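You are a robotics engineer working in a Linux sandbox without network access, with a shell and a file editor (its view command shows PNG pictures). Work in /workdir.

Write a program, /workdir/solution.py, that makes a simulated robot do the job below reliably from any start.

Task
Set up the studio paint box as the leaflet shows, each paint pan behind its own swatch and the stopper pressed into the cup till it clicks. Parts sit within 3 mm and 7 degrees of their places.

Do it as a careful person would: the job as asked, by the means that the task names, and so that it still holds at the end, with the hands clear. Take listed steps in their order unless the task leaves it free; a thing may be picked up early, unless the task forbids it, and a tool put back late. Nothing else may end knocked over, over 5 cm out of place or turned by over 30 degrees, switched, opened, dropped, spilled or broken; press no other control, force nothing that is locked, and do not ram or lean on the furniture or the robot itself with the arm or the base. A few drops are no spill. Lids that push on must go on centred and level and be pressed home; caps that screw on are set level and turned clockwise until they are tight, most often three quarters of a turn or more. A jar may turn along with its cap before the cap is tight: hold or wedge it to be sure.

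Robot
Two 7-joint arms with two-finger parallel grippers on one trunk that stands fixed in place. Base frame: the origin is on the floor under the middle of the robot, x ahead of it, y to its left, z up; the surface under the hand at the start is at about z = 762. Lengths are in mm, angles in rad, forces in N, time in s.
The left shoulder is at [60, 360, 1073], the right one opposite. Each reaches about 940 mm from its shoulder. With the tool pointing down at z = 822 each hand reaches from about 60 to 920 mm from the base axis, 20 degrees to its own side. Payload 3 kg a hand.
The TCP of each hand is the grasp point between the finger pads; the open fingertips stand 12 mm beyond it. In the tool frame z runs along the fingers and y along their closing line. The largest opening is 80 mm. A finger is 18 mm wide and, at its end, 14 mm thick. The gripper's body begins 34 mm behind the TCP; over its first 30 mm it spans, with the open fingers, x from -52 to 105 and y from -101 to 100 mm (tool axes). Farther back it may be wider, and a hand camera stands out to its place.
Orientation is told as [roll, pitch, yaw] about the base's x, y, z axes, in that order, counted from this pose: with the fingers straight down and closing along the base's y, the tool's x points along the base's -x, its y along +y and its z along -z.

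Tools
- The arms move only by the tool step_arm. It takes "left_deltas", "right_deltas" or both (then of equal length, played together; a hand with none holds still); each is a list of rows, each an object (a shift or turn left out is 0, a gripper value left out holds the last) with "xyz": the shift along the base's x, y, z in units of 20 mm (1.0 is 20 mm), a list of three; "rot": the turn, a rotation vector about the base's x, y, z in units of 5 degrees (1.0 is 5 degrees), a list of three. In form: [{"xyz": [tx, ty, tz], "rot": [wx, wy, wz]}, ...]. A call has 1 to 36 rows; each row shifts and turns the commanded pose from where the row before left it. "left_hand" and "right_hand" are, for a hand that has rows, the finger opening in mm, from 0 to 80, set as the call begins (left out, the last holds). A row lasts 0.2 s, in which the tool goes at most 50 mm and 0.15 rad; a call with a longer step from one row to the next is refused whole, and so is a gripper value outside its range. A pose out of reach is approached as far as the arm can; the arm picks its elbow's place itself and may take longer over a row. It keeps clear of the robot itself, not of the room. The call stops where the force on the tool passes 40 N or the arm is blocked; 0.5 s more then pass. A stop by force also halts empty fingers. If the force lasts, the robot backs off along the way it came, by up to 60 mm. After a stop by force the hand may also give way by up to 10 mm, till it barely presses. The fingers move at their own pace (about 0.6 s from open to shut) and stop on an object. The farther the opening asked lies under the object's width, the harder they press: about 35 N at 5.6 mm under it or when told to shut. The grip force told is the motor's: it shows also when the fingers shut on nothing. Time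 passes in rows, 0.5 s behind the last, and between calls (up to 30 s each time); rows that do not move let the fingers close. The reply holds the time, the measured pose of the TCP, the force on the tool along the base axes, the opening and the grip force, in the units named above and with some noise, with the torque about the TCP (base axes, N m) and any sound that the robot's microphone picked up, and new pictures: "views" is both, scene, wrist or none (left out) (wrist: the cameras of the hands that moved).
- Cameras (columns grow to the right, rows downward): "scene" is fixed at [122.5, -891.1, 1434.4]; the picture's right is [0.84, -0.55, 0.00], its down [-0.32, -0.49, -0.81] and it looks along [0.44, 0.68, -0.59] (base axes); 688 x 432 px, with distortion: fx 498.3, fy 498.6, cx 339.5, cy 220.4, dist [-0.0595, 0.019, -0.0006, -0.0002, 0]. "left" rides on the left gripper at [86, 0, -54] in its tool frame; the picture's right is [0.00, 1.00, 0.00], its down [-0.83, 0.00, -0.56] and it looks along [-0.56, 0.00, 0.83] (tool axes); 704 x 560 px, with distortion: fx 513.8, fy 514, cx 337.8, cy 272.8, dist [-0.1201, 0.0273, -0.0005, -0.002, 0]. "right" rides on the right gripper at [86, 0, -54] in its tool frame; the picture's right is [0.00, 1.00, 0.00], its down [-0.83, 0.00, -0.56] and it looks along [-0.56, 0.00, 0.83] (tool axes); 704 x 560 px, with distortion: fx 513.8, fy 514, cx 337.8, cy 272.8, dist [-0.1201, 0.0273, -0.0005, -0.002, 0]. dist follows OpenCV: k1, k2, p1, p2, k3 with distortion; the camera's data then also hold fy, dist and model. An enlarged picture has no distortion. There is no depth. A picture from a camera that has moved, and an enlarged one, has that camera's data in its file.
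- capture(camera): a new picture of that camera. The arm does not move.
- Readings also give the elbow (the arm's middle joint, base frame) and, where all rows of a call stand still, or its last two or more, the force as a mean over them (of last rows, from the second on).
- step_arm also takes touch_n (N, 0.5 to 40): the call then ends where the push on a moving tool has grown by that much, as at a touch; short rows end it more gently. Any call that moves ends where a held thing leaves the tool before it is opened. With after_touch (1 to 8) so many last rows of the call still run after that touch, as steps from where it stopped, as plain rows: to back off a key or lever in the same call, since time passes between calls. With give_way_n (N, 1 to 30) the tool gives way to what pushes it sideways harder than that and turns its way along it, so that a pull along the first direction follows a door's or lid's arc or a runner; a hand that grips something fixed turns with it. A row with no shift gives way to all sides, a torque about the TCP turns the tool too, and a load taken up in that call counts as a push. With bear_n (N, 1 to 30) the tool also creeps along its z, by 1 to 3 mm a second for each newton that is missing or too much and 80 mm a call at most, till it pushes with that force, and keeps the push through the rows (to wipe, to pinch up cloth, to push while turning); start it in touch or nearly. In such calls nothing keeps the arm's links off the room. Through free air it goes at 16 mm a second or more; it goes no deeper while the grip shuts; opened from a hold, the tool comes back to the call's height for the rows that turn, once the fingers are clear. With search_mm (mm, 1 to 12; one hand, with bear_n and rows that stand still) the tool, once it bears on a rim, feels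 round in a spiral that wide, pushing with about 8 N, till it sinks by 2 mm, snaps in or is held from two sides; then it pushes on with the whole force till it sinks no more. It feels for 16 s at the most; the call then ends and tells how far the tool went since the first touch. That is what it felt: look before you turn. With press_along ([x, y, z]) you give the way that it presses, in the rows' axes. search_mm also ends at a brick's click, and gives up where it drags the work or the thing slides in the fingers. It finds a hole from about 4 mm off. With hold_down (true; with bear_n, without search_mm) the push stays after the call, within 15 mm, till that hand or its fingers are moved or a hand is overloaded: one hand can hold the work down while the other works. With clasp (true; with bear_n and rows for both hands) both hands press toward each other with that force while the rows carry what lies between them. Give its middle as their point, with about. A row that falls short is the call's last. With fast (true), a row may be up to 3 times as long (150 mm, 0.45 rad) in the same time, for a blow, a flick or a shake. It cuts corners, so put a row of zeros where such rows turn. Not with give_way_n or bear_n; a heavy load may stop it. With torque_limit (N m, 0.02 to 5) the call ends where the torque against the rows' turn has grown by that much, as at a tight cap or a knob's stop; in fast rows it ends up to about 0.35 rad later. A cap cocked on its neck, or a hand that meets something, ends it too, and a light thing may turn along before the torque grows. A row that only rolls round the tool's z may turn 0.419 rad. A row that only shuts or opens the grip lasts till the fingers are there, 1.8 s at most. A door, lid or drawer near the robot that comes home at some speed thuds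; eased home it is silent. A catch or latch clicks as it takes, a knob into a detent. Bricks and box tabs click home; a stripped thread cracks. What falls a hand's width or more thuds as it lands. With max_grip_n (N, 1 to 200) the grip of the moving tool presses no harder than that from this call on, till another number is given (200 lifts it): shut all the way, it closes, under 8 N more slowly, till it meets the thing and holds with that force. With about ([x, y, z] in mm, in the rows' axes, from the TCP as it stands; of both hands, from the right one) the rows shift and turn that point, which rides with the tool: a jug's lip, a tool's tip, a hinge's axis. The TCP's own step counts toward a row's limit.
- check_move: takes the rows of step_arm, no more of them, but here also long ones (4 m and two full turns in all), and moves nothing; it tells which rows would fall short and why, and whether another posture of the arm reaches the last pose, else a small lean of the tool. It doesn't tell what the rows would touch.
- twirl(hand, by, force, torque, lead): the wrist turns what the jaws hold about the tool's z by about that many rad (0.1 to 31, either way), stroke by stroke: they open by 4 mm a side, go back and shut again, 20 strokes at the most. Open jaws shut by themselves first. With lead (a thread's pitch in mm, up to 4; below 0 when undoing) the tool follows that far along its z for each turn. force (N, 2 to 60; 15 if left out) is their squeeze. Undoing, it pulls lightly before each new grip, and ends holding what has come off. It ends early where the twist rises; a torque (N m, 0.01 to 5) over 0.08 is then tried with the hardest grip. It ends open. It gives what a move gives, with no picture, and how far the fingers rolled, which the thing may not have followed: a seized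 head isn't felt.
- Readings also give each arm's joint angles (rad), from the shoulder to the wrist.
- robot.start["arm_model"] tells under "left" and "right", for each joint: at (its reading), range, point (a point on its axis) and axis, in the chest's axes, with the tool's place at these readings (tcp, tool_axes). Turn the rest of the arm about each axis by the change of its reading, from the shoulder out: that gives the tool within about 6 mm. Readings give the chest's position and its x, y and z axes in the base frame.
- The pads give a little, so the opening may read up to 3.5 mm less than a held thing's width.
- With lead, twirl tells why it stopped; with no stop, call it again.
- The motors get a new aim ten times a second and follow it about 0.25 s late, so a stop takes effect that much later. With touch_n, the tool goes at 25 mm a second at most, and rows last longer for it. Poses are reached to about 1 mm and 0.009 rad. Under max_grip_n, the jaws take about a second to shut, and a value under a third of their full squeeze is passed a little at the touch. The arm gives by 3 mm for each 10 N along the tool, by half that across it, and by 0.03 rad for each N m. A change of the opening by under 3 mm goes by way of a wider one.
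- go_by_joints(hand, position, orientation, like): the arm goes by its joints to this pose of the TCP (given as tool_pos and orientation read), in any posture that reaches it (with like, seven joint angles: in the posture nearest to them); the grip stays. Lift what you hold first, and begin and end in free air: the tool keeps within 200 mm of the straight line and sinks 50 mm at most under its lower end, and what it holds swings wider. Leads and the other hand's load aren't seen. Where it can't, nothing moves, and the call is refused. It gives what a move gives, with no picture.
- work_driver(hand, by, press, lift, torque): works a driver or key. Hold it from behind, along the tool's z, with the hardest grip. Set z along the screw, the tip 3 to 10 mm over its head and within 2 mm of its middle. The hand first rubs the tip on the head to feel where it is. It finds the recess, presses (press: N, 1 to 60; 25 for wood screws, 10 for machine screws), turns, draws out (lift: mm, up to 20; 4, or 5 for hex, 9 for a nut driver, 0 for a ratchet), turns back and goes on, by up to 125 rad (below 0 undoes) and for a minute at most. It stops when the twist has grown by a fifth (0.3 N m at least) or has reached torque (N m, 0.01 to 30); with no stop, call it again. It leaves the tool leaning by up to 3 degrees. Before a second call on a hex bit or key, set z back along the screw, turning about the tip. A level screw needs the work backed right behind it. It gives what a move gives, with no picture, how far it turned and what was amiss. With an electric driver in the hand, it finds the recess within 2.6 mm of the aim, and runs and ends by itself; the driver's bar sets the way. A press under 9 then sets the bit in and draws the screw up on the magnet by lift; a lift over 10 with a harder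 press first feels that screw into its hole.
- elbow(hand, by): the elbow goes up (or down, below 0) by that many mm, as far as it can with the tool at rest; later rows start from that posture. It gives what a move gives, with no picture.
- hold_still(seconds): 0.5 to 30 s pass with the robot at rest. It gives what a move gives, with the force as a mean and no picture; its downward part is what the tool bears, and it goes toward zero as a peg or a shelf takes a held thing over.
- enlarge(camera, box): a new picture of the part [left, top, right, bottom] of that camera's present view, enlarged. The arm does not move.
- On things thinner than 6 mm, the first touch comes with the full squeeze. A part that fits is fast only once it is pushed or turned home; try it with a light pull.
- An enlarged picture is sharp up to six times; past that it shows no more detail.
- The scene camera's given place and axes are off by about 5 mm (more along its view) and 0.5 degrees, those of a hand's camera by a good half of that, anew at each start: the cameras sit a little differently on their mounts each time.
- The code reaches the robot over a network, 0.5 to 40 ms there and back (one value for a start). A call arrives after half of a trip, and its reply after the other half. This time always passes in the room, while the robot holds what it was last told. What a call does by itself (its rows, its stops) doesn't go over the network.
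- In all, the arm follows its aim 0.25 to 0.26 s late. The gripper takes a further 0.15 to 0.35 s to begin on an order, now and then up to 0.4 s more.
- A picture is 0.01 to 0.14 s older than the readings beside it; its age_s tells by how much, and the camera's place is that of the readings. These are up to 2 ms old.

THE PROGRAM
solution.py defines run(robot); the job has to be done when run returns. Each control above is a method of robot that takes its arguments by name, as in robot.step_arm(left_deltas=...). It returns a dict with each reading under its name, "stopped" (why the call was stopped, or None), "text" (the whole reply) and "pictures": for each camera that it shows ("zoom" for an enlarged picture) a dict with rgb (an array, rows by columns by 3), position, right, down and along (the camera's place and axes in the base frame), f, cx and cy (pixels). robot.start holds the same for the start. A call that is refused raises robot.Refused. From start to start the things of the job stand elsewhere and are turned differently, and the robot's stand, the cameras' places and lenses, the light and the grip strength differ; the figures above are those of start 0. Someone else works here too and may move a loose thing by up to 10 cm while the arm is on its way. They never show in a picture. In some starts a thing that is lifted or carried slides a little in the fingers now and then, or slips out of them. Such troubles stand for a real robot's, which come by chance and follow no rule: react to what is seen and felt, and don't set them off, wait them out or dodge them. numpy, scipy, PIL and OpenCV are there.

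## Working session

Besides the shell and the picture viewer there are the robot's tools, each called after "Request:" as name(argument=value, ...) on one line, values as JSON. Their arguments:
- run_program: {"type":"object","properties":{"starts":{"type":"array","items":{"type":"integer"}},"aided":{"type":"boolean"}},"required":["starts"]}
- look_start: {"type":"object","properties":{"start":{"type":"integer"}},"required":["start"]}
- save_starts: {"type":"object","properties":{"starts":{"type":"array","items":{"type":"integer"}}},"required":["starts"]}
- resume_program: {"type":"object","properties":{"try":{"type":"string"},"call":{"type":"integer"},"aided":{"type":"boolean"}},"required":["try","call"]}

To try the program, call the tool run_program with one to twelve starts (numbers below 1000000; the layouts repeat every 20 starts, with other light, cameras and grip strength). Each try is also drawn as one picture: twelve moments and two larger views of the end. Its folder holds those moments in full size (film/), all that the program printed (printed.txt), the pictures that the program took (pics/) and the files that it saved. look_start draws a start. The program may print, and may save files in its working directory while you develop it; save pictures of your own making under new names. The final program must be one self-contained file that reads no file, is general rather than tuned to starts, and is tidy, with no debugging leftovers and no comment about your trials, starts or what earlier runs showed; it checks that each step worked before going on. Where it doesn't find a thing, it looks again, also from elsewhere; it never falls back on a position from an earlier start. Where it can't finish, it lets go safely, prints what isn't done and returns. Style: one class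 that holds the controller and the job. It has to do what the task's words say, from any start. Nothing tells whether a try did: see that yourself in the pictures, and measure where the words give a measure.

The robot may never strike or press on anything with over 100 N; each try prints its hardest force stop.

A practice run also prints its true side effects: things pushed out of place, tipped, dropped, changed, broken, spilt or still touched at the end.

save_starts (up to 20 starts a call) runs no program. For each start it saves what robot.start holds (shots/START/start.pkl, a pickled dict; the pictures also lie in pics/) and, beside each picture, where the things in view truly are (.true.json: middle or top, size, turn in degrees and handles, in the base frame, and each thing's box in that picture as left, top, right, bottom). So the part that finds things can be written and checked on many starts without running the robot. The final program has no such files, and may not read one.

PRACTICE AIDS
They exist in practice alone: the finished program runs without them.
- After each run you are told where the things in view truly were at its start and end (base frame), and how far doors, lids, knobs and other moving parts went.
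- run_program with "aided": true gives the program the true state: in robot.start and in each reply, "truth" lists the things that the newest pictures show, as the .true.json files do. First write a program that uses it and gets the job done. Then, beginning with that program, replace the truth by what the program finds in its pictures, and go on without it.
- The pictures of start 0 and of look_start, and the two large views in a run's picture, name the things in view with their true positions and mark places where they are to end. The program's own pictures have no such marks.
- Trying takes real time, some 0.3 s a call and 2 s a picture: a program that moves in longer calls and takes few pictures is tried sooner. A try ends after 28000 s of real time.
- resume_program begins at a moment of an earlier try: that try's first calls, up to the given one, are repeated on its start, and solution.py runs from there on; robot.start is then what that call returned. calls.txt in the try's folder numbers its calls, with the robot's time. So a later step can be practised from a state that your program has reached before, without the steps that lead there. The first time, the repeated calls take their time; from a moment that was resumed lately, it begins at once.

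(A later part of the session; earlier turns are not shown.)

View /workdir/dev/out/scenes1.png

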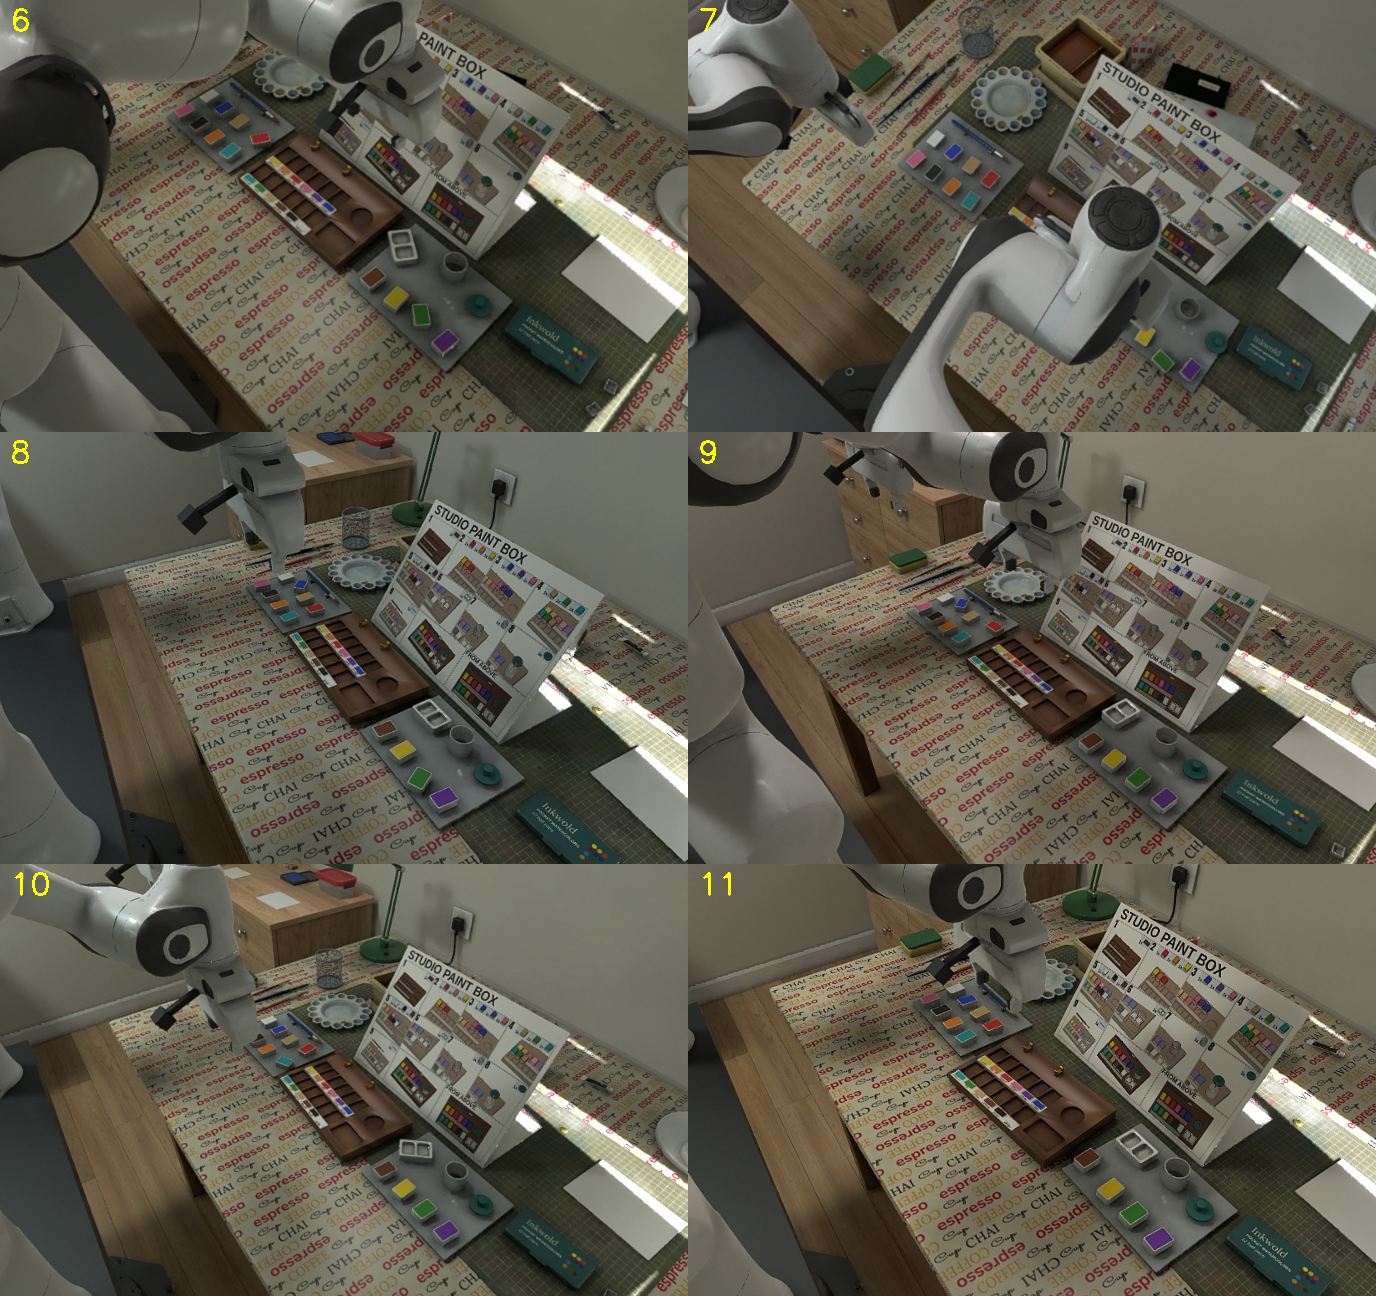

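View /workdir/dev/out/scenes2.png

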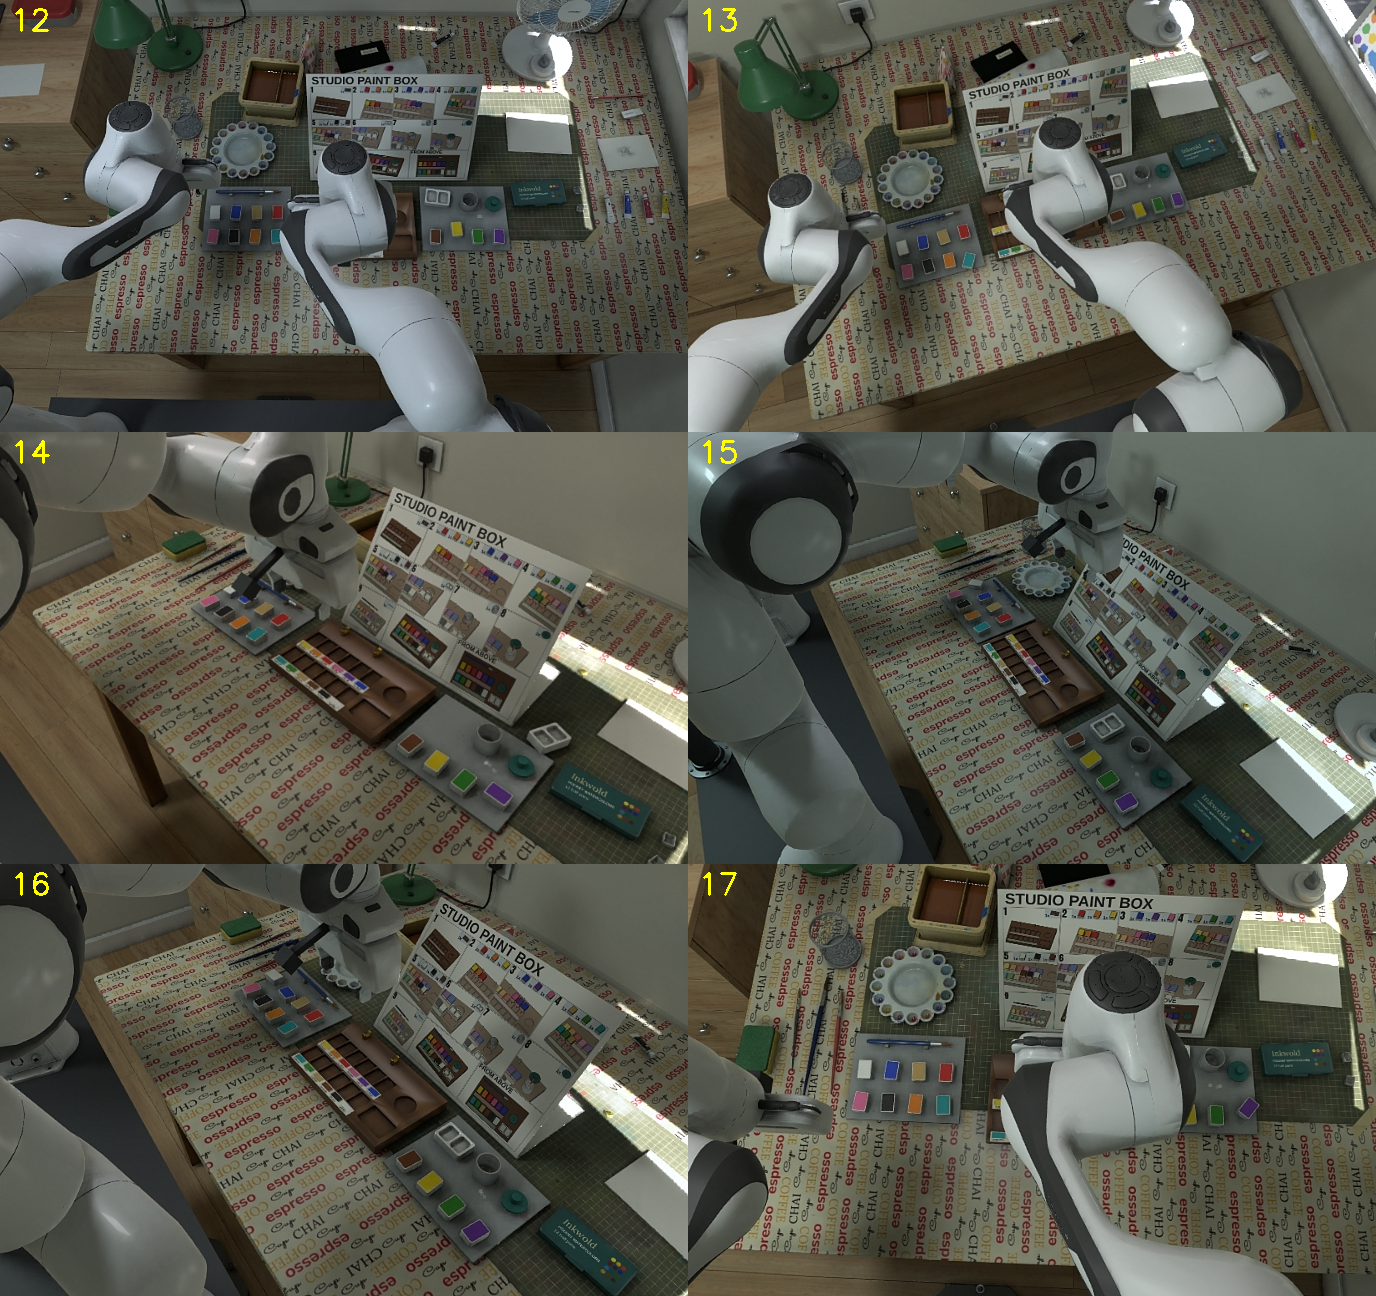

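```bash
cd /workdir; cat > dev/base.py <<'EOF'
import numpy as np, pickle, cv2
from scipy.spatial.transform import Rotation as Rot
R0=np.diag([-1.,1,-1])
class B:
    def __init__(s,robot):
        s.r=robot; s.st=robot.start; s.n=0
    def pos(s,h): return np.array(s.st[h+'_tool_pos'],float)
    def rot(s,h): return Rot.from_euler('xyz',s.st[h+'_orientation'])
    def rows(s,h,p,R,step=45,astep=0.14):
        d=np.array(p,float)-s.pos(h); w=(R*s.rot(h).inv()).as_rotvec()
        n=int(max(1,np.ceil(np.linalg.norm(d)/step),np.ceil(np.linalg.norm(w)/astep)))
        return [{'xyz':list(d/n/20),'rot':list(np.degrees(w)/n/5)} for _ in range(n)]
    def go(s,h,p,rpy=(0,0,0),step=45,**k):
        R=Rot.from_euler('xyz',rpy,degrees=True)
        s.st=s.r.step_arm(**{h+'_deltas':s.rows(h,p,R,step)},**k)
        print('go',h,np.round(p,1),rpy,'->',s.st[h+'_tool_pos'],s.st[h+'_orientation'],s.st[h+'_contact_force'],s.st[h+'_gripper_width'],s.st[h+'_finger_force'],s.st['stopped'],s.st['time'])
        return s.st
    def save(s,res,name):
        pickle.dump(res,open(f'{name}.pkl','wb'))
    def cap(s,c,name):
        res=s.r.capture(camera=c); s.save(res,name); return res
    def zoom(s,c,box,name):
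        res=s.r.enlarge(camera=c,box=list(box)); s.save(res,name); return res
EOF
cat dev/base.py > solution.py; cat >> solution.py <<'EOF'
def run(robot):
    b=B(robot)
    print(robot.start.get('truth'))
    b.go('right',(480,-186,1072),(0,0,0))
    b.go('right',(500,-186,1050),(0,-25,0))
    r=b.cap('right','leaf'); print(r['text'])
    for i,bx in enumerate([(0,100,352,380),(352,100,704,380),(0,280,352,560),(352,280,704,560),(176,200,528,480)]):
        r=b.zoom('right',bx,f'leafz{i}')
    print(r['text'], {k:v for k,v in r['pictures']['zoom'].items() if k!='rgb'}, r['pictures']['zoom']['rgb'].shape)
    b.go('right',(430,-186,950),(0,0,0))
    b.cap('right','box0')
    b.go('right',(470,-186,950),(0,25,0))
    b.cap('right','box1')
    b.go('right',(560,-480,950),(0,25,0))
    b.cap('right','tray1')
    b.go('right',(530,-500,880),(0,0,0))
    b.cap('right','tray1b')
    b.go('left',(520,90,950),(0,25,0))
    b.cap('left','tray0')
    b.cap('scene','scene')
EOF
```

```text
(no output)
```

Request:
run_program(starts=[0], aided=true)

```text
start 0: the program ran to its end; ended at 10 s after 19 calls; force stops 0; side effects: none; picture: runs/002_start0/film.png
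truly, at the start (base frame, mm): studio paint box middle [520.0, -186.0, 781.0], turned -87.0 degrees; yellow paint pan middle [509.0, -446.0, 778.0], turned -87.0 degrees; orange paint pan middle [509.0, 66.0, 778.0], turned -92.0 degrees; red paint pan middle [575.0, 12.0, 778.0], turned -90.0 degrees; pink paint pan middle [509.0, 174.0, 778.0], turned -95.0 degrees; purple paint pan middle [509.0, -554.0, 778.0], turned -95.0 degrees; blue paint pan middle [575.0, 120.0, 778.0], turned -93.0 degrees; teal paint pan middle [510.0, 3.0, 778.0], turned 36.0 degrees; green paint pan middle [509.0, -500.0, 778.0], turned -91.0 degrees; beige paint pan middle [575.0, 66.0, 778.0], turned -86.0 degrees; brown paint pan middle [509.0, -392.0, 778.0], turned -94.0 degrees; black paint pan middle [491.0, 126.0, 778.0], turned 102.0 degrees; white paint pan middle [575.0, 174.0, 778.0], turned -89.0 degrees; mixing dish middle [682.0, -549.0, 776.0], turned -125.0 degrees; water cup middle [602.0, -483.0, 789.0], turned -90.0 degrees; studio paintbrush middle [635.0, 90.0, 782.0], turned -180.0 degrees
truly, at the end (base frame, mm): studio paint box middle [520.0, -186.0, 781.0], turned -87.0 degrees; yellow paint pan middle [509.0, -446.0, 778.0], turned -87.0 degrees; orange paint pan middle [509.0, 66.0, 778.0], turned -92.0 degrees; red paint pan middle [575.0, 12.0, 778.0], turned -90.0 degrees; pink paint pan middle [509.0, 174.0, 778.0], turned -95.0 degrees; purple paint pan middle [509.0, -554.0, 778.0], turned -95.0 degrees; blue paint pan middle [575.0, 120.0, 778.0], turned -93.0 degrees; teal paint pan middle [510.0, 3.0, 778.0], turned 36.0 degrees; green paint pan middle [509.0, -500.0, 778.0], turned -91.0 degrees; beige paint pan middle [575.0, 66.0,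 778.0], turned -86.0 degrees; brown paint pan middle [509.0, -392.0, 778.0], turned -94.0 degrees; black paint pan middle [491.0, 126.0, 778.0], turned 102.0 degrees; white paint pan middle [575.0, 174.0, 778.0], turned -89.0 degrees; mixing dish middle [682.0, -549.0, 776.0], turned -125.0 degrees; water cup middle [602.0, -483.0, 789.0], turned -90.0 degrees; studio paintbrush middle [635.0, 90.0, 782.0], turned -180.0 degrees
0, 17.0], 'yaw': -93.0, 'tilt': 0, 'foot_top_z': [770.0, 787.0]}, {'name': 'teal paint pan', 'centre': [510.0, 3.0, 778.0], 'size': [26.0, 38.0, 17.0], 'yaw': 36.0, 'tilt': 0, 'foot_top_z': [770.0, 787.0]}, {'name': 'green paint pan', 'centre': [509.0, -500.0, 778.0], 'size': [26.0, 38.0, 17.0], 'yaw': -91.0, 'tilt': 0, 'foot_top_z': [770.0, 787.0]}, {'name': 'beige paint pan', 'centre': [575.0, 66.0, 778.0], 'size': [26.0, 38.0, 17.0], 'yaw': -86.0, 'tilt': 0, 'foot_top_z': [770.0, 787.0]}, {'name': 'brown paint pan', 'centre': [509.0, -392.0, 778.0], 'size': [26.0, 38.0, 17.0], 'yaw': -94.0, 'tilt': 0, 'foot_top_z': [770.0, 787.0]}, {'name': 'black paint pan', 'centre': [491.0, 126.0, 778.0], 'size': [26.0, 38.0, 17.0], 'yaw': 102.0, 'tilt': 0, 'foot_top_z': [770.0, 787.0]}, {'name': 'white paint pan', 'centre': [575.0, 174.0, 778.0], 'size': [26.0, 38.0, 17.0], 'yaw': -89.0, 'tilt': 0, 'foot_top_z': [770.0, 787.0]}, {'name': 'mixing dish', 'centre': [682.0, -549.0, 776.0], 'size': [64.0, 42.0, 18.0], 'yaw': -125.0, 'tilt': 8, 'foot_top_z': [762.0, 789.0]}, {'name': 'water cup', 'centre': [602.0, -483.0, 789.0], 'size': [42.0, 42.0, 38.0], 'yaw': -90.0, 'tilt': 0, 'foot_top_z': [770.0, 808.0]}, {'name': 'studio paintbrush', 'centre': [635.0, 90.0, 782.0], 'size': [9.0, 9.0, 176.0], 'yaw': -180.0, 'tilt': 90, 'foot_top_z': [777.0, 788.0]}]
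go right [ 480 -186 1072] (0, 0, 0) -> [479.0, -184.4, 1069.7] [-0.002, -0.002, -0.002] [0.6, -0.6, -0.7] 79.9 0.0 None 1.0
go right [ 500 -186 1050] (0, -25, 0) -> [501.5, -187.1, 1051.7] [0.0, -0.431, 0.005] [0.4, 0.5, -0.2] 79.9 0.1 None 2.3
taken
1.93 times; it has an f, cx and cy of its own {'position': array([ 399.7, -186.6, 1065.9]), 'right': array([-6.1e-03,  1.0e+00, -6.0e-04]), 'down': array([0.5165, 0.0036, 0.8563]), 'along': array([ 0.8563,  0.005 , -0.5165]), 'f': 992.0, 'cx': 321.6, 'cy': 145.2, 'age_s': 0.104} (563, 704, 3)
go right [ 430 -186  950] (0, 0, 0) -> [429.2, -184.9, 950.0] [-0.002, -0.003, -0.001] [0.0, 1.2, 1.0] 79.9 0.0 None 4.0
go right [ 470 -186  950] (0, 25, 0) -> [469.7, -187.2, 950.7] [0.006, 0.433, 0.003] [0.2, 0.0, 0.0] 79.9 0.0 None 5.4
go right [ 560 -480  950] (0, 25, 0) -> [559.9, -478.7, 950.2] [0.0, 0.438, 0.0] [-0.7, 0.6, 0.7] 79.9 0.1 None 7.4
go right [ 530 -500  880] (0, 0, 0) -> [531.2, -500.4, 880.0] [-0.002, 0.005, -0.002] [0.8, -0.3, 0.4] 79.9 0.1 None 8.8
go left [520  90 950] (0, 25, 0) -> [519.0, 88.9, 950.6] [0.004, 0.433, 0.003] [-0.5, 0.4, 0.9] 80.1 0.0 None 10.3
```

```bash
cd /workdir; ls -R runs/002_start0 | head -60; cat runs/002_start0/calls.txt; python3 -c "
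import cv2,glob
for f in sorted(glob.glob('runs/002_start0/pics/*.png')):
    im=cv2.imread(f); cv2.imwrite('dev/out/r_'+f.split('/')[-1],im[::-1,::-1] if 'scene' not in f else im)
"; ls dev/out
```

```text
runs/002_start0:
box0.pkl
box1.pkl
calls.txt
film
film.png
leaf.pkl
leafz0.pkl
leafz1.pkl
leafz2.pkl
leafz3.pkl
leafz4.pkl
pics
printed.txt
scene.pkl
solution.py
tray0.pkl
tray1.pkl
tray1b.pkl

runs/002_start0/film:
00_0s.png
01_0s.png
02_5s.png
03_5s.png
04_5s.png
05_5s.png
06_10s.png
07_10s.png
08_10s.png
09_10s.png
10_10s.png
11_10s.png

runs/002_start0/pics:
000_left.json
000_left.png
000_right.json
000_right.png
000_scene.json
000_scene.png
003_right.json
003_right.png
004_zoom.json
004_zoom.png
005_zoom.json
005_zoom.png
006_zoom.json
006_zoom.png
007_zoom.json
007_zoom.png
008_zoom.json
008_zoom.png
010_right.json
010_right.png
013_right.json
013_right.png
015_right.json
015_right.png
017_right.json
1 1.0 s step_arm
2 2.3 s step_arm
3 2.4 s capture
4 2.4 s enlarge
5 2.5 s enlarge
6 2.5 s enlarge
7 2.6 s enlarge
8 2.6 s enlarge
9 4.0 s step_arm
10 4.0 s capture
11 5.4 s step_arm
12 5.4 s capture
13 7.4 s step_arm
14 7.4 s capture
15 8.8 s step_arm
16 8.8 s capture
17 10.3 s step_arm
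18 10.4 s capture
19 10.4 s capture
r_000_left.png
r_000_right.png
r_000_scene.png
r_003_right.png
r_004_zoom.png
r_005_zoom.png
r_006_zoom.png
r_007_zoom.png
r_008_zoom.png
r_010_right.png
r_013_right.png
r_015_right.png
r_017_right.png
r_019_left.png
r_020_scene.png
scenes0.png
scenes1.png
scenes2.png
scenes3.png
truth.txt
```

View /workdir/runs/002_start0/film.png

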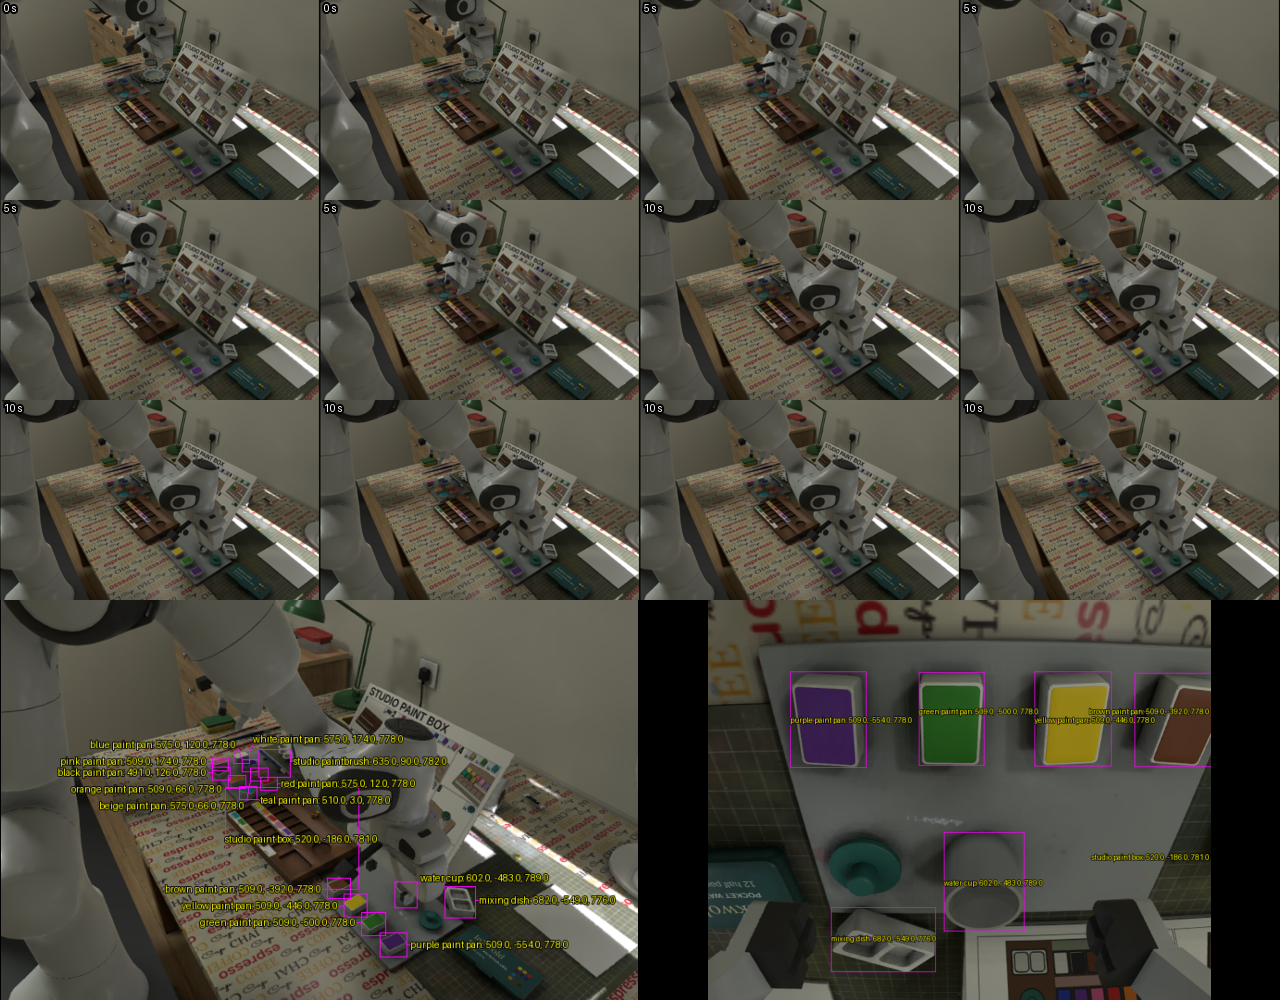

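View /workdir/dev/out/r_003_right.png

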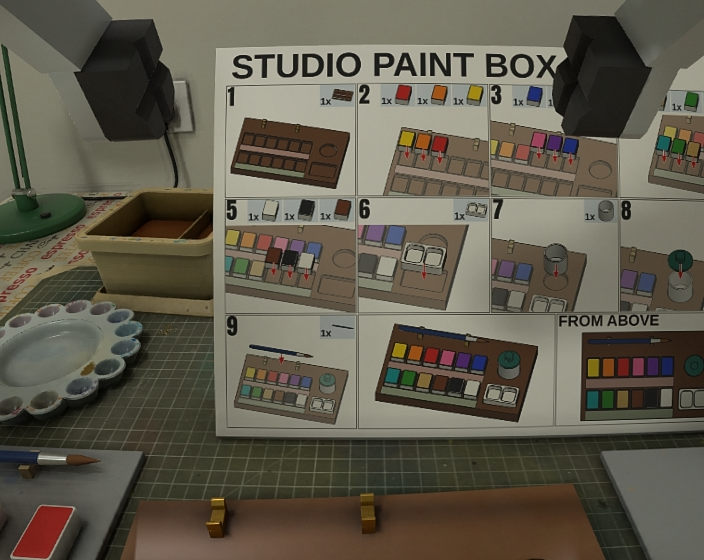

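View /workdir/dev/out/r_004_zoom.png

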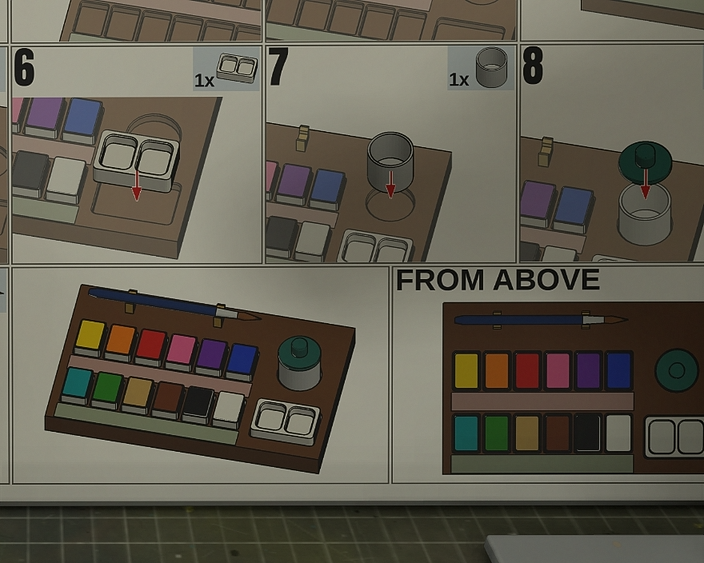

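View /workdir/dev/out/r_005_zoom.png

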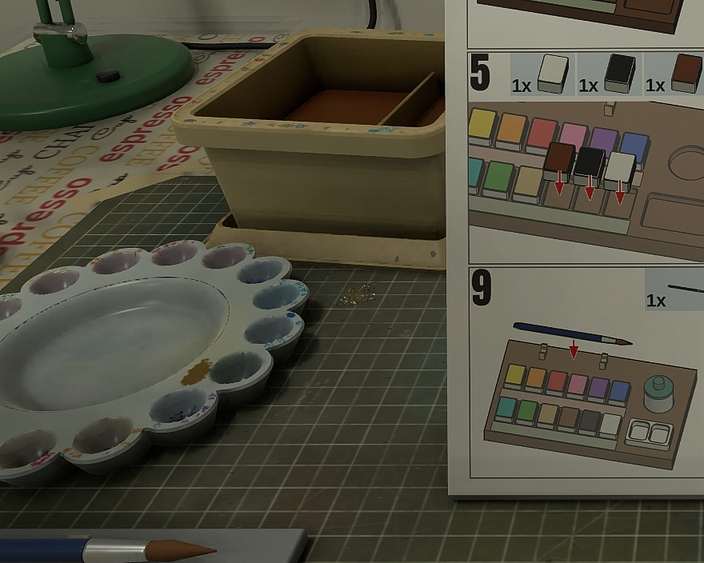

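View /workdir/dev/out/r_008_zoom.png

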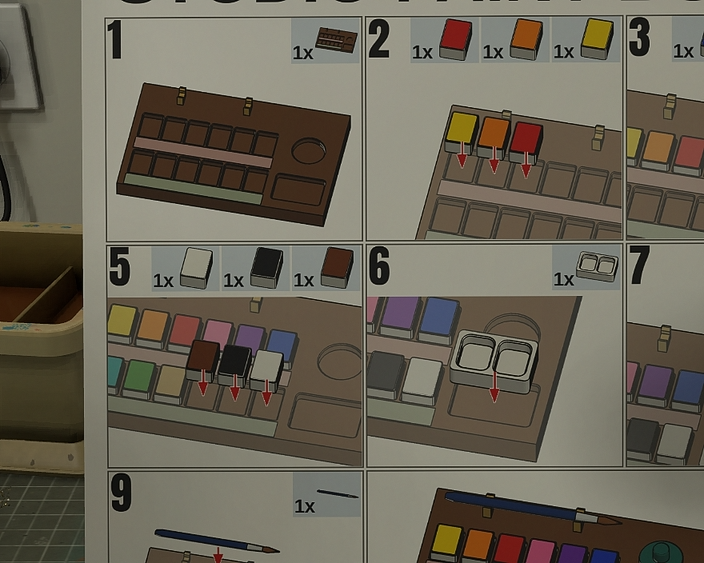

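View /workdir/dev/out/r_010_right.png

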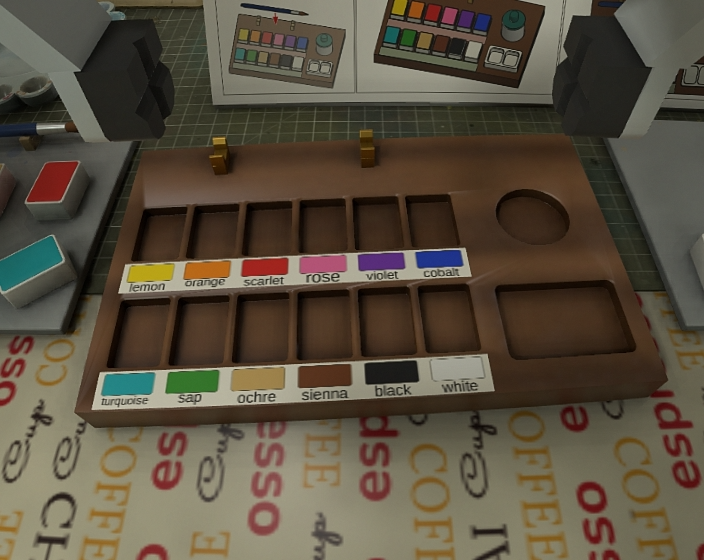

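View /workdir/dev/out/r_013_right.png

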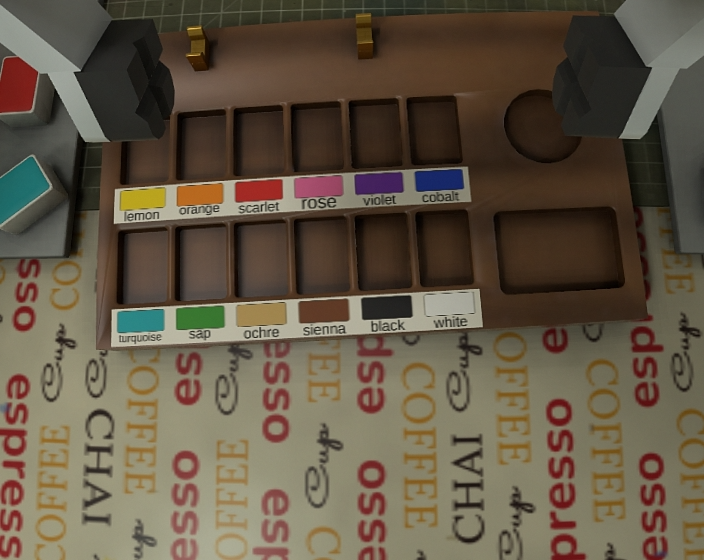

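View /workdir/dev/out/r_015_right.png

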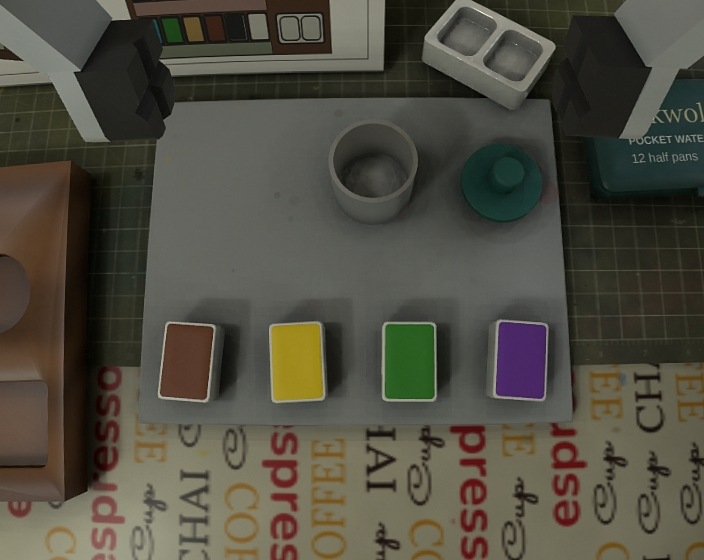

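View /workdir/dev/out/r_019_left.png

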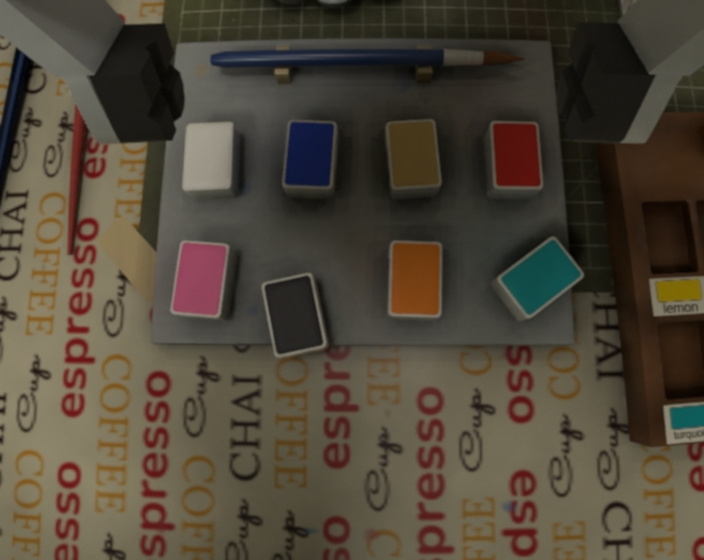

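```bash
cd /workdir; cat > dev/base.py <<'EOF'
import numpy as np, pickle, cv2
from scipy.spatial.transform import Rotation as Rot
R0=np.diag([-1.,1,-1])
def E(*a): return Rot.from_euler('xyz',a,degrees=True)
class B:
    def __init__(s,robot):
        s.r=robot; s.st=robot.start; s.n=0
        s.cp={h:s.pos(h) for h in ('left','right')}; s.cr={h:s.rot(h) for h in ('left','right')}
    def pos(s,h): return np.array(s.st[h+'_tool_pos'],float)
    def rot(s,h): return Rot.from_euler('xyz',s.st[h+'_orientation'])
    def rows(s,h,p,R,step=45,astep=0.14):
        d=np.array(p,float)-s.cp[h]; w=(R*s.cr[h].inv()).as_rotvec()
        n=int(max(1,np.ceil(np.linalg.norm(d)/step),np.ceil(np.linalg.norm(w)/astep)))
        return [{'xyz':list(d/n/20),'rot':list(np.degrees(w)/n/5)} for _ in range(n)]
    def rep(s,h,tag='go'):
        print(tag,h,np.round(s.cp[h],1),'err',np.round(s.pos(h)-s.cp[h],1),np.round((s.rot(h)*s.cr[h].inv()).as_rotvec(degrees=True),2),'F',s.st[h+'_contact_force'],'w',s.st[h+'_gripper_width'],s.st[h+'_finger_force'],s.st['stopped'],s.st['time'])
    def go(s,h,p,R=None,step=45,still=2,**k):
        if R is None: R=s.cr[h]
        if not isinstance(R,Rot): R=E(*R)
        s.st=s.r.step_arm(**{h+'_deltas':s.rows(h,p,R,step)+[{'xyz':[0,0,0]}]*still},**k)
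        s.cp[h]=np.array(p,float); s.cr[h]=R
        s.rep(h)
        return s.st
    def look(s,h,target,dist,yaw,pitch,**k):
        R=E(0,pitch,yaw); M=R.as_matrix()@R0
        al=M@np.array([-.5617,0,.8273]); cam=np.array(target)-dist*al
        return s.go(h,cam-M@np.array([86,0,-54]),R,**k)
    def save(s,res,name):
        res=dict(res); res['st']={k:v for k,v in s.st.items() if k not in('pictures','arm_model')}
        pickle.dump(res,open(f'{name}.pkl','wb'))
    def cap(s,c,name):
        res=s.r.capture(camera=c); s.save(res,name); return res
    def zoom(s,c,box,name):
        res=s.r.enlarge(camera=c,box=[int(v) for v in box]); s.save(res,name); return res
    def zat(s,c,P,half,name):
        M=s.rot(c).as_matrix()@R0; cam=s.pos(c)+M@np.array([86,0,-54])
        A=np.array([[0,1,0],[-.8273,0,-.5617],[-.5617,0,.8273]])@M.T
        q=A@(np.array(P)-cam); u=337.8+513.8*q[0]/q[2]; v=272.8+514*q[1]/q[2]; r=half*514/q[2]
        return s.zoom(c,(max(0,u-r),max(0,v-r*.8),min(704,u+r),min(560,v+r*.8)),name)
EOF
cat dev/base.py > solution.py; cat >> solution.py <<'EOF'
def run(robot):
    b=B(robot)
    b.go('right',(480,-186,1000),(0,0,0),still=0)
    for i in range(3):
        b.st=robot.hold_still(seconds=0.5); b.rep('right','hold')
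    print(b.st['text'])
    for d in (0.3,0.3,0.3,-0.5,-0.5):
        b.go('right',b.cp['right']+[d,d,0],still=1)
    T=(510,-186,782)
    for i,(dist,yaw,pitch) in enumerate([(300,0,25),(300,45,20),(280,90,20),(300,135,25),(300,170,25),(240,90,0),(220,60,0),(330,-60,20),(260,0,0),(240,-30,10),(300,0,-15)]):
        b.look('right',T,dist,yaw,pitch)
        r=b.cap('right',f'calr{i}')
        if i in (0,2): 
            print(r.keys())
            for j,P in enumerate([(490,-110,782),(490,-190,782),(490,-270,782),(570,-110,782),(570,-190,782),(570,-270,782)]):
                b.zat('right',P,60,f'boxz{i}_{j}')
    b.look('right',(585,-140,790),200,90,0)
    b.zat('right',(590,-190,792),25,'clipa'); b.zat('right',(585,-92,792),25,'clipb')
    b.look('right',(600,-510,790),230,0,-20)
    b.cap('right','cup0'); b.zat('right',(600,-548,785),40,'stopz0'); b.zat('right',(602,-483,790),40,'cupz0'); b.zat('right',(682,-549,780),50,'dishz0'); b.zat('right',(509,-500,780),35,'panz0')
    b.look('right',(600,-510,790),230,0,25)
    b.cap('right','cup1'); b.zat('right',(600,-548,785),40,'stopz1'); b.zat('right',(602,-483,790),40,'cupz1'); b.zat('right',(682,-549,780),50,'dishz1'); b.zat('right',(509,-500,780),35,'panz1')
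    b.go('right',(450,-200,950),(0,0,90))
    b.look('left',(450,-200,975),330,-90,-50)
    b.cap('left','hand0'); b.zat('left',(450,-200,965),80,'handz0')
    b.go('right',(450,-200,950),(0,0,0))
    b.cap('left','hand1'); b.zat('left',(450,-200,965),80,'handz1')
    b.go('right',(450,-400,1000),(0,0,0))
    T=(540,80,782)
    for i,(dist,yaw,pitch) in enumerate([(300,-90,20),(300,-135,20),(240,-90,0),(300,-45,20),(280,0,25),(260,0,0),(300,60,20)]):
        b.look('left',T,dist,yaw,pitch)
        r=b.cap('left',f'call{i}')
        if i in (4,5):
            b.zat('left',(635,135,782),55,f'brush{i}a'); b.zat('left',(635,45,782),55,f'brush{i}b')
EOF
```

```text
(no output)
```

Request:
run_program(starts=[0])

```text
start 0: the program ran to its end; ended at 74 s after 84 calls; force stops 0; side effects: none; picture: runs/003_start0/film.png
truly, at the start (base frame, mm): studio paint box middle [520.0, -186.0, 781.0], turned -87.0 degrees; yellow paint pan middle [509.0, -446.0, 778.0], turned -87.0 degrees; orange paint pan middle [509.0, 66.0, 778.0], turned -92.0 degrees; red paint pan middle [575.0, 12.0, 778.0], turned -90.0 degrees; pink paint pan middle [509.0, 174.0, 778.0], turned -95.0 degrees; purple paint pan middle [509.0, -554.0, 778.0], turned -95.0 degrees; blue paint pan middle [575.0, 120.0, 778.0], turned -93.0 degrees; teal paint pan middle [510.0, 3.0, 778.0], turned 36.0 degrees; green paint pan middle [509.0, -500.0, 778.0], turned -91.0 degrees; beige paint pan middle [575.0, 66.0, 778.0], turned -86.0 degrees; brown paint pan middle [509.0, -392.0, 778.0], turned -94.0 degrees; black paint pan middle [491.0, 126.0, 778.0], turned 102.0 degrees; white paint pan middle [575.0, 174.0, 778.0], turned -89.0 degrees; mixing dish middle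 [682.0, -549.0, 776.0], turned -125.0 degrees; water cup middle [602.0, -483.0, 789.0], turned -90.0 degrees; studio paintbrush middle [635.0, 90.0, 782.0], turned -180.0 degrees
truly, at the end (base frame, mm): studio paint box middle [520.0, -186.0, 781.0], turned -87.0 degrees; yellow paint pan middle [509.0, -446.0, 778.0], turned -87.0 degrees; orange paint pan middle [509.0, 66.0, 778.0], turned -92.0 degrees; red paint pan middle [575.0, 12.0, 778.0], turned -90.0 degrees; pink paint pan middle [509.0, 174.0, 778.0], turned -95.0 degrees; purple paint pan middle [509.0, -554.0, 778.0], turned -95.0 degrees; blue paint pan middle [575.0, 120.0, 778.0], turned -93.0 degrees; teal paint pan middle [510.0, 3.0, 778.0], turned 36.0 degrees; green paint pan middle [509.0, -500.0, 778.0], turned -91.0 degrees; beige paint pan middle [575.0, 66.0, 778.0], turned -86.0 degrees; brown paint pan middle [509.0, -392.0, 778.0], turned -94.0 degrees; black paint pan middle [491.0, 126.0, 778.0], turned 102.0 degrees; white paint pan middle [575.0, 174.0, 778.0], turned -89.0 degrees; mixing dish middle [682.0, -549.0, 776.0], turned -125.0 degrees; water cup middle [602.0, -483.0, 789.0], turned -90.0 degrees; studio paintbrush middle [635.0, 90.0, 782.0], turned -180.0 degrees
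0.1 None 15.4
dict_keys(['stopped', 'text', 'taken', 'pictures'])
go right [ 504.8 -180.8  992.9] err [-0.5 -0.5  0.6] [0.01 0.01 0.1 ] F [0.2, 0.2, -0.3] w 79.9 0.0 None 17.9
go right [ 502.8 -184.7  992.9] err [-0.3 -0.4  0.8] [-0.14 -0.19  0.23] F [0.6, 1.2, 0.7] w 79.9 0.0 None 19.9
go right [ 510.  -234.8  926.6] err [ 1.  -0.1  0.6] [-0.23  0.11  0.01] F [0.5, 0.8, -0.3] w 79.9 0.1 None 23.1
go right [ 491.2 -218.5  910. ] err [0.1 0.  0.5] [-0.16 -0.04 -0.01] F [0.5, 0.3, -0.5] w 79.9 0.1 None 24.9
go right [ 500.8 -170.  1021.8] err [-0.6 -0.5  0.9] [-0.01  0.24  0.09] F [-0.1, -0.2, -0.1] w 79.9 0.0 None 29.1
go right [ 450.  -186.   943.1] err [-0.7 -1.2  1.4] [-0.17  0.11  0.11] F [0.4, 0.1, 0.5] w 79.9 0.1 None 31.7
go right [ 490.1 -174.5  932.8] err [-0.2 -0.9  2. ] [0.1  0.17 0.09] F [-0.5, -0.3, 1.1] w 79.9 0.0 None 33.5
go right [ 380.  -186.   948.2] err [ 1.1 -0.8  1.9] [ 0.11 -0.01 -0.08] F [0.6, 0.1, 1.0] w 79.9 0.1 None 35.5
go right [ 585.  -166.3  901.5] err [ 0.7 -2.5  2.4] [-0.11 -0.    0.13] F [0.8, -0.7, 0.0] w 79.9 0.0 None 38.9
go right [ 512.8 -510.   903.3] err [ 1.4 -1.8  1.2] [-0.16 -0.28 -0.23] F [0.3, 1.1, -0.5] w 79.9 0.0 None 42.3
go right [ 618.4 -510.   931.8] err [ 0.9 -2.1  1.4] [-0.26 -0.08 -0.17] F [0.0, 0.6, -0.2] w 79.9 0.1 None 44.7
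go right [ 450. -200.  950.] err [-0.7 -0.9  1.3] [-0.11 -0.23  0.01] F [0.0, -0.2, -0.6] w 79.9 0.0 None 48.4
go left [ 450.    31.6 1039.7] err [-1.3 -0.7 -1.1] [-0.02 -0.11  0.12] F [-0.2, -0.7, 0.7] w 80.1 0.1 None 51.9
go right [ 450. -200.  950.] err [ 0.8 -1.   1.4] [-0.23  0.    0.  ] F [-0.2, 0.1, 0.1] w 79.9 0.1 None 55.3
go right [ 450. -400. 1000.] err [ 1.9 -0.3  0.9] [-0.23  0.    0.  ] F [-0.3, -0.6, -0.2] w 79.9 0.1 None 57.4
go left [540.   91.1 992.7] err [-0.1 -0.  -0.4] [-0.23 -0.    0.1 ] F [0.3, 0.1, -0.2] w 80.1 0.0 None 60.1
go left [547.9  87.9 992.7] err [-1.   0.3 -0.2] [-0.07 -0.31 -0.03] F [-0.3, 0.8, 0.3] w 80.1 0.1 None 62.3
go left [540.  128.8 926.6] err [ 0.4 -0.2 -0.1] [ 0.29 -0.11 -0.01] F [0.2, 0.0, -0.3] w 80.1 0.1 None 64.7
go left [532.1  87.9 992.7] err [-0.2  0.3  0. ] [ 0.15 -0.16 -0.28] F [-0.7, 0.2, 0.4] w 80.1 0.1 None 67.1
go left [550.5  80.  973.1] err [-0.5  0.1 -1.1] [0.1  0.21 0.07] F [-0.4, -0.8, 0.1] w 80.1 0.0 None 69.3
go left [480.   80.  943.1] err [ 0.3 -0.1 -0.3] [ 0.06 -0.   -0.17] F [0.4, 0.5, 0.0] w 80.1 0.1 None 71.2
go left [534.4  70.4 992.7] err [0.2 0.1 0.4] [0.04 0.29 0.12] F [0.3, -0.4, 0.1] w 80.1 0.0 None 73.9
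```

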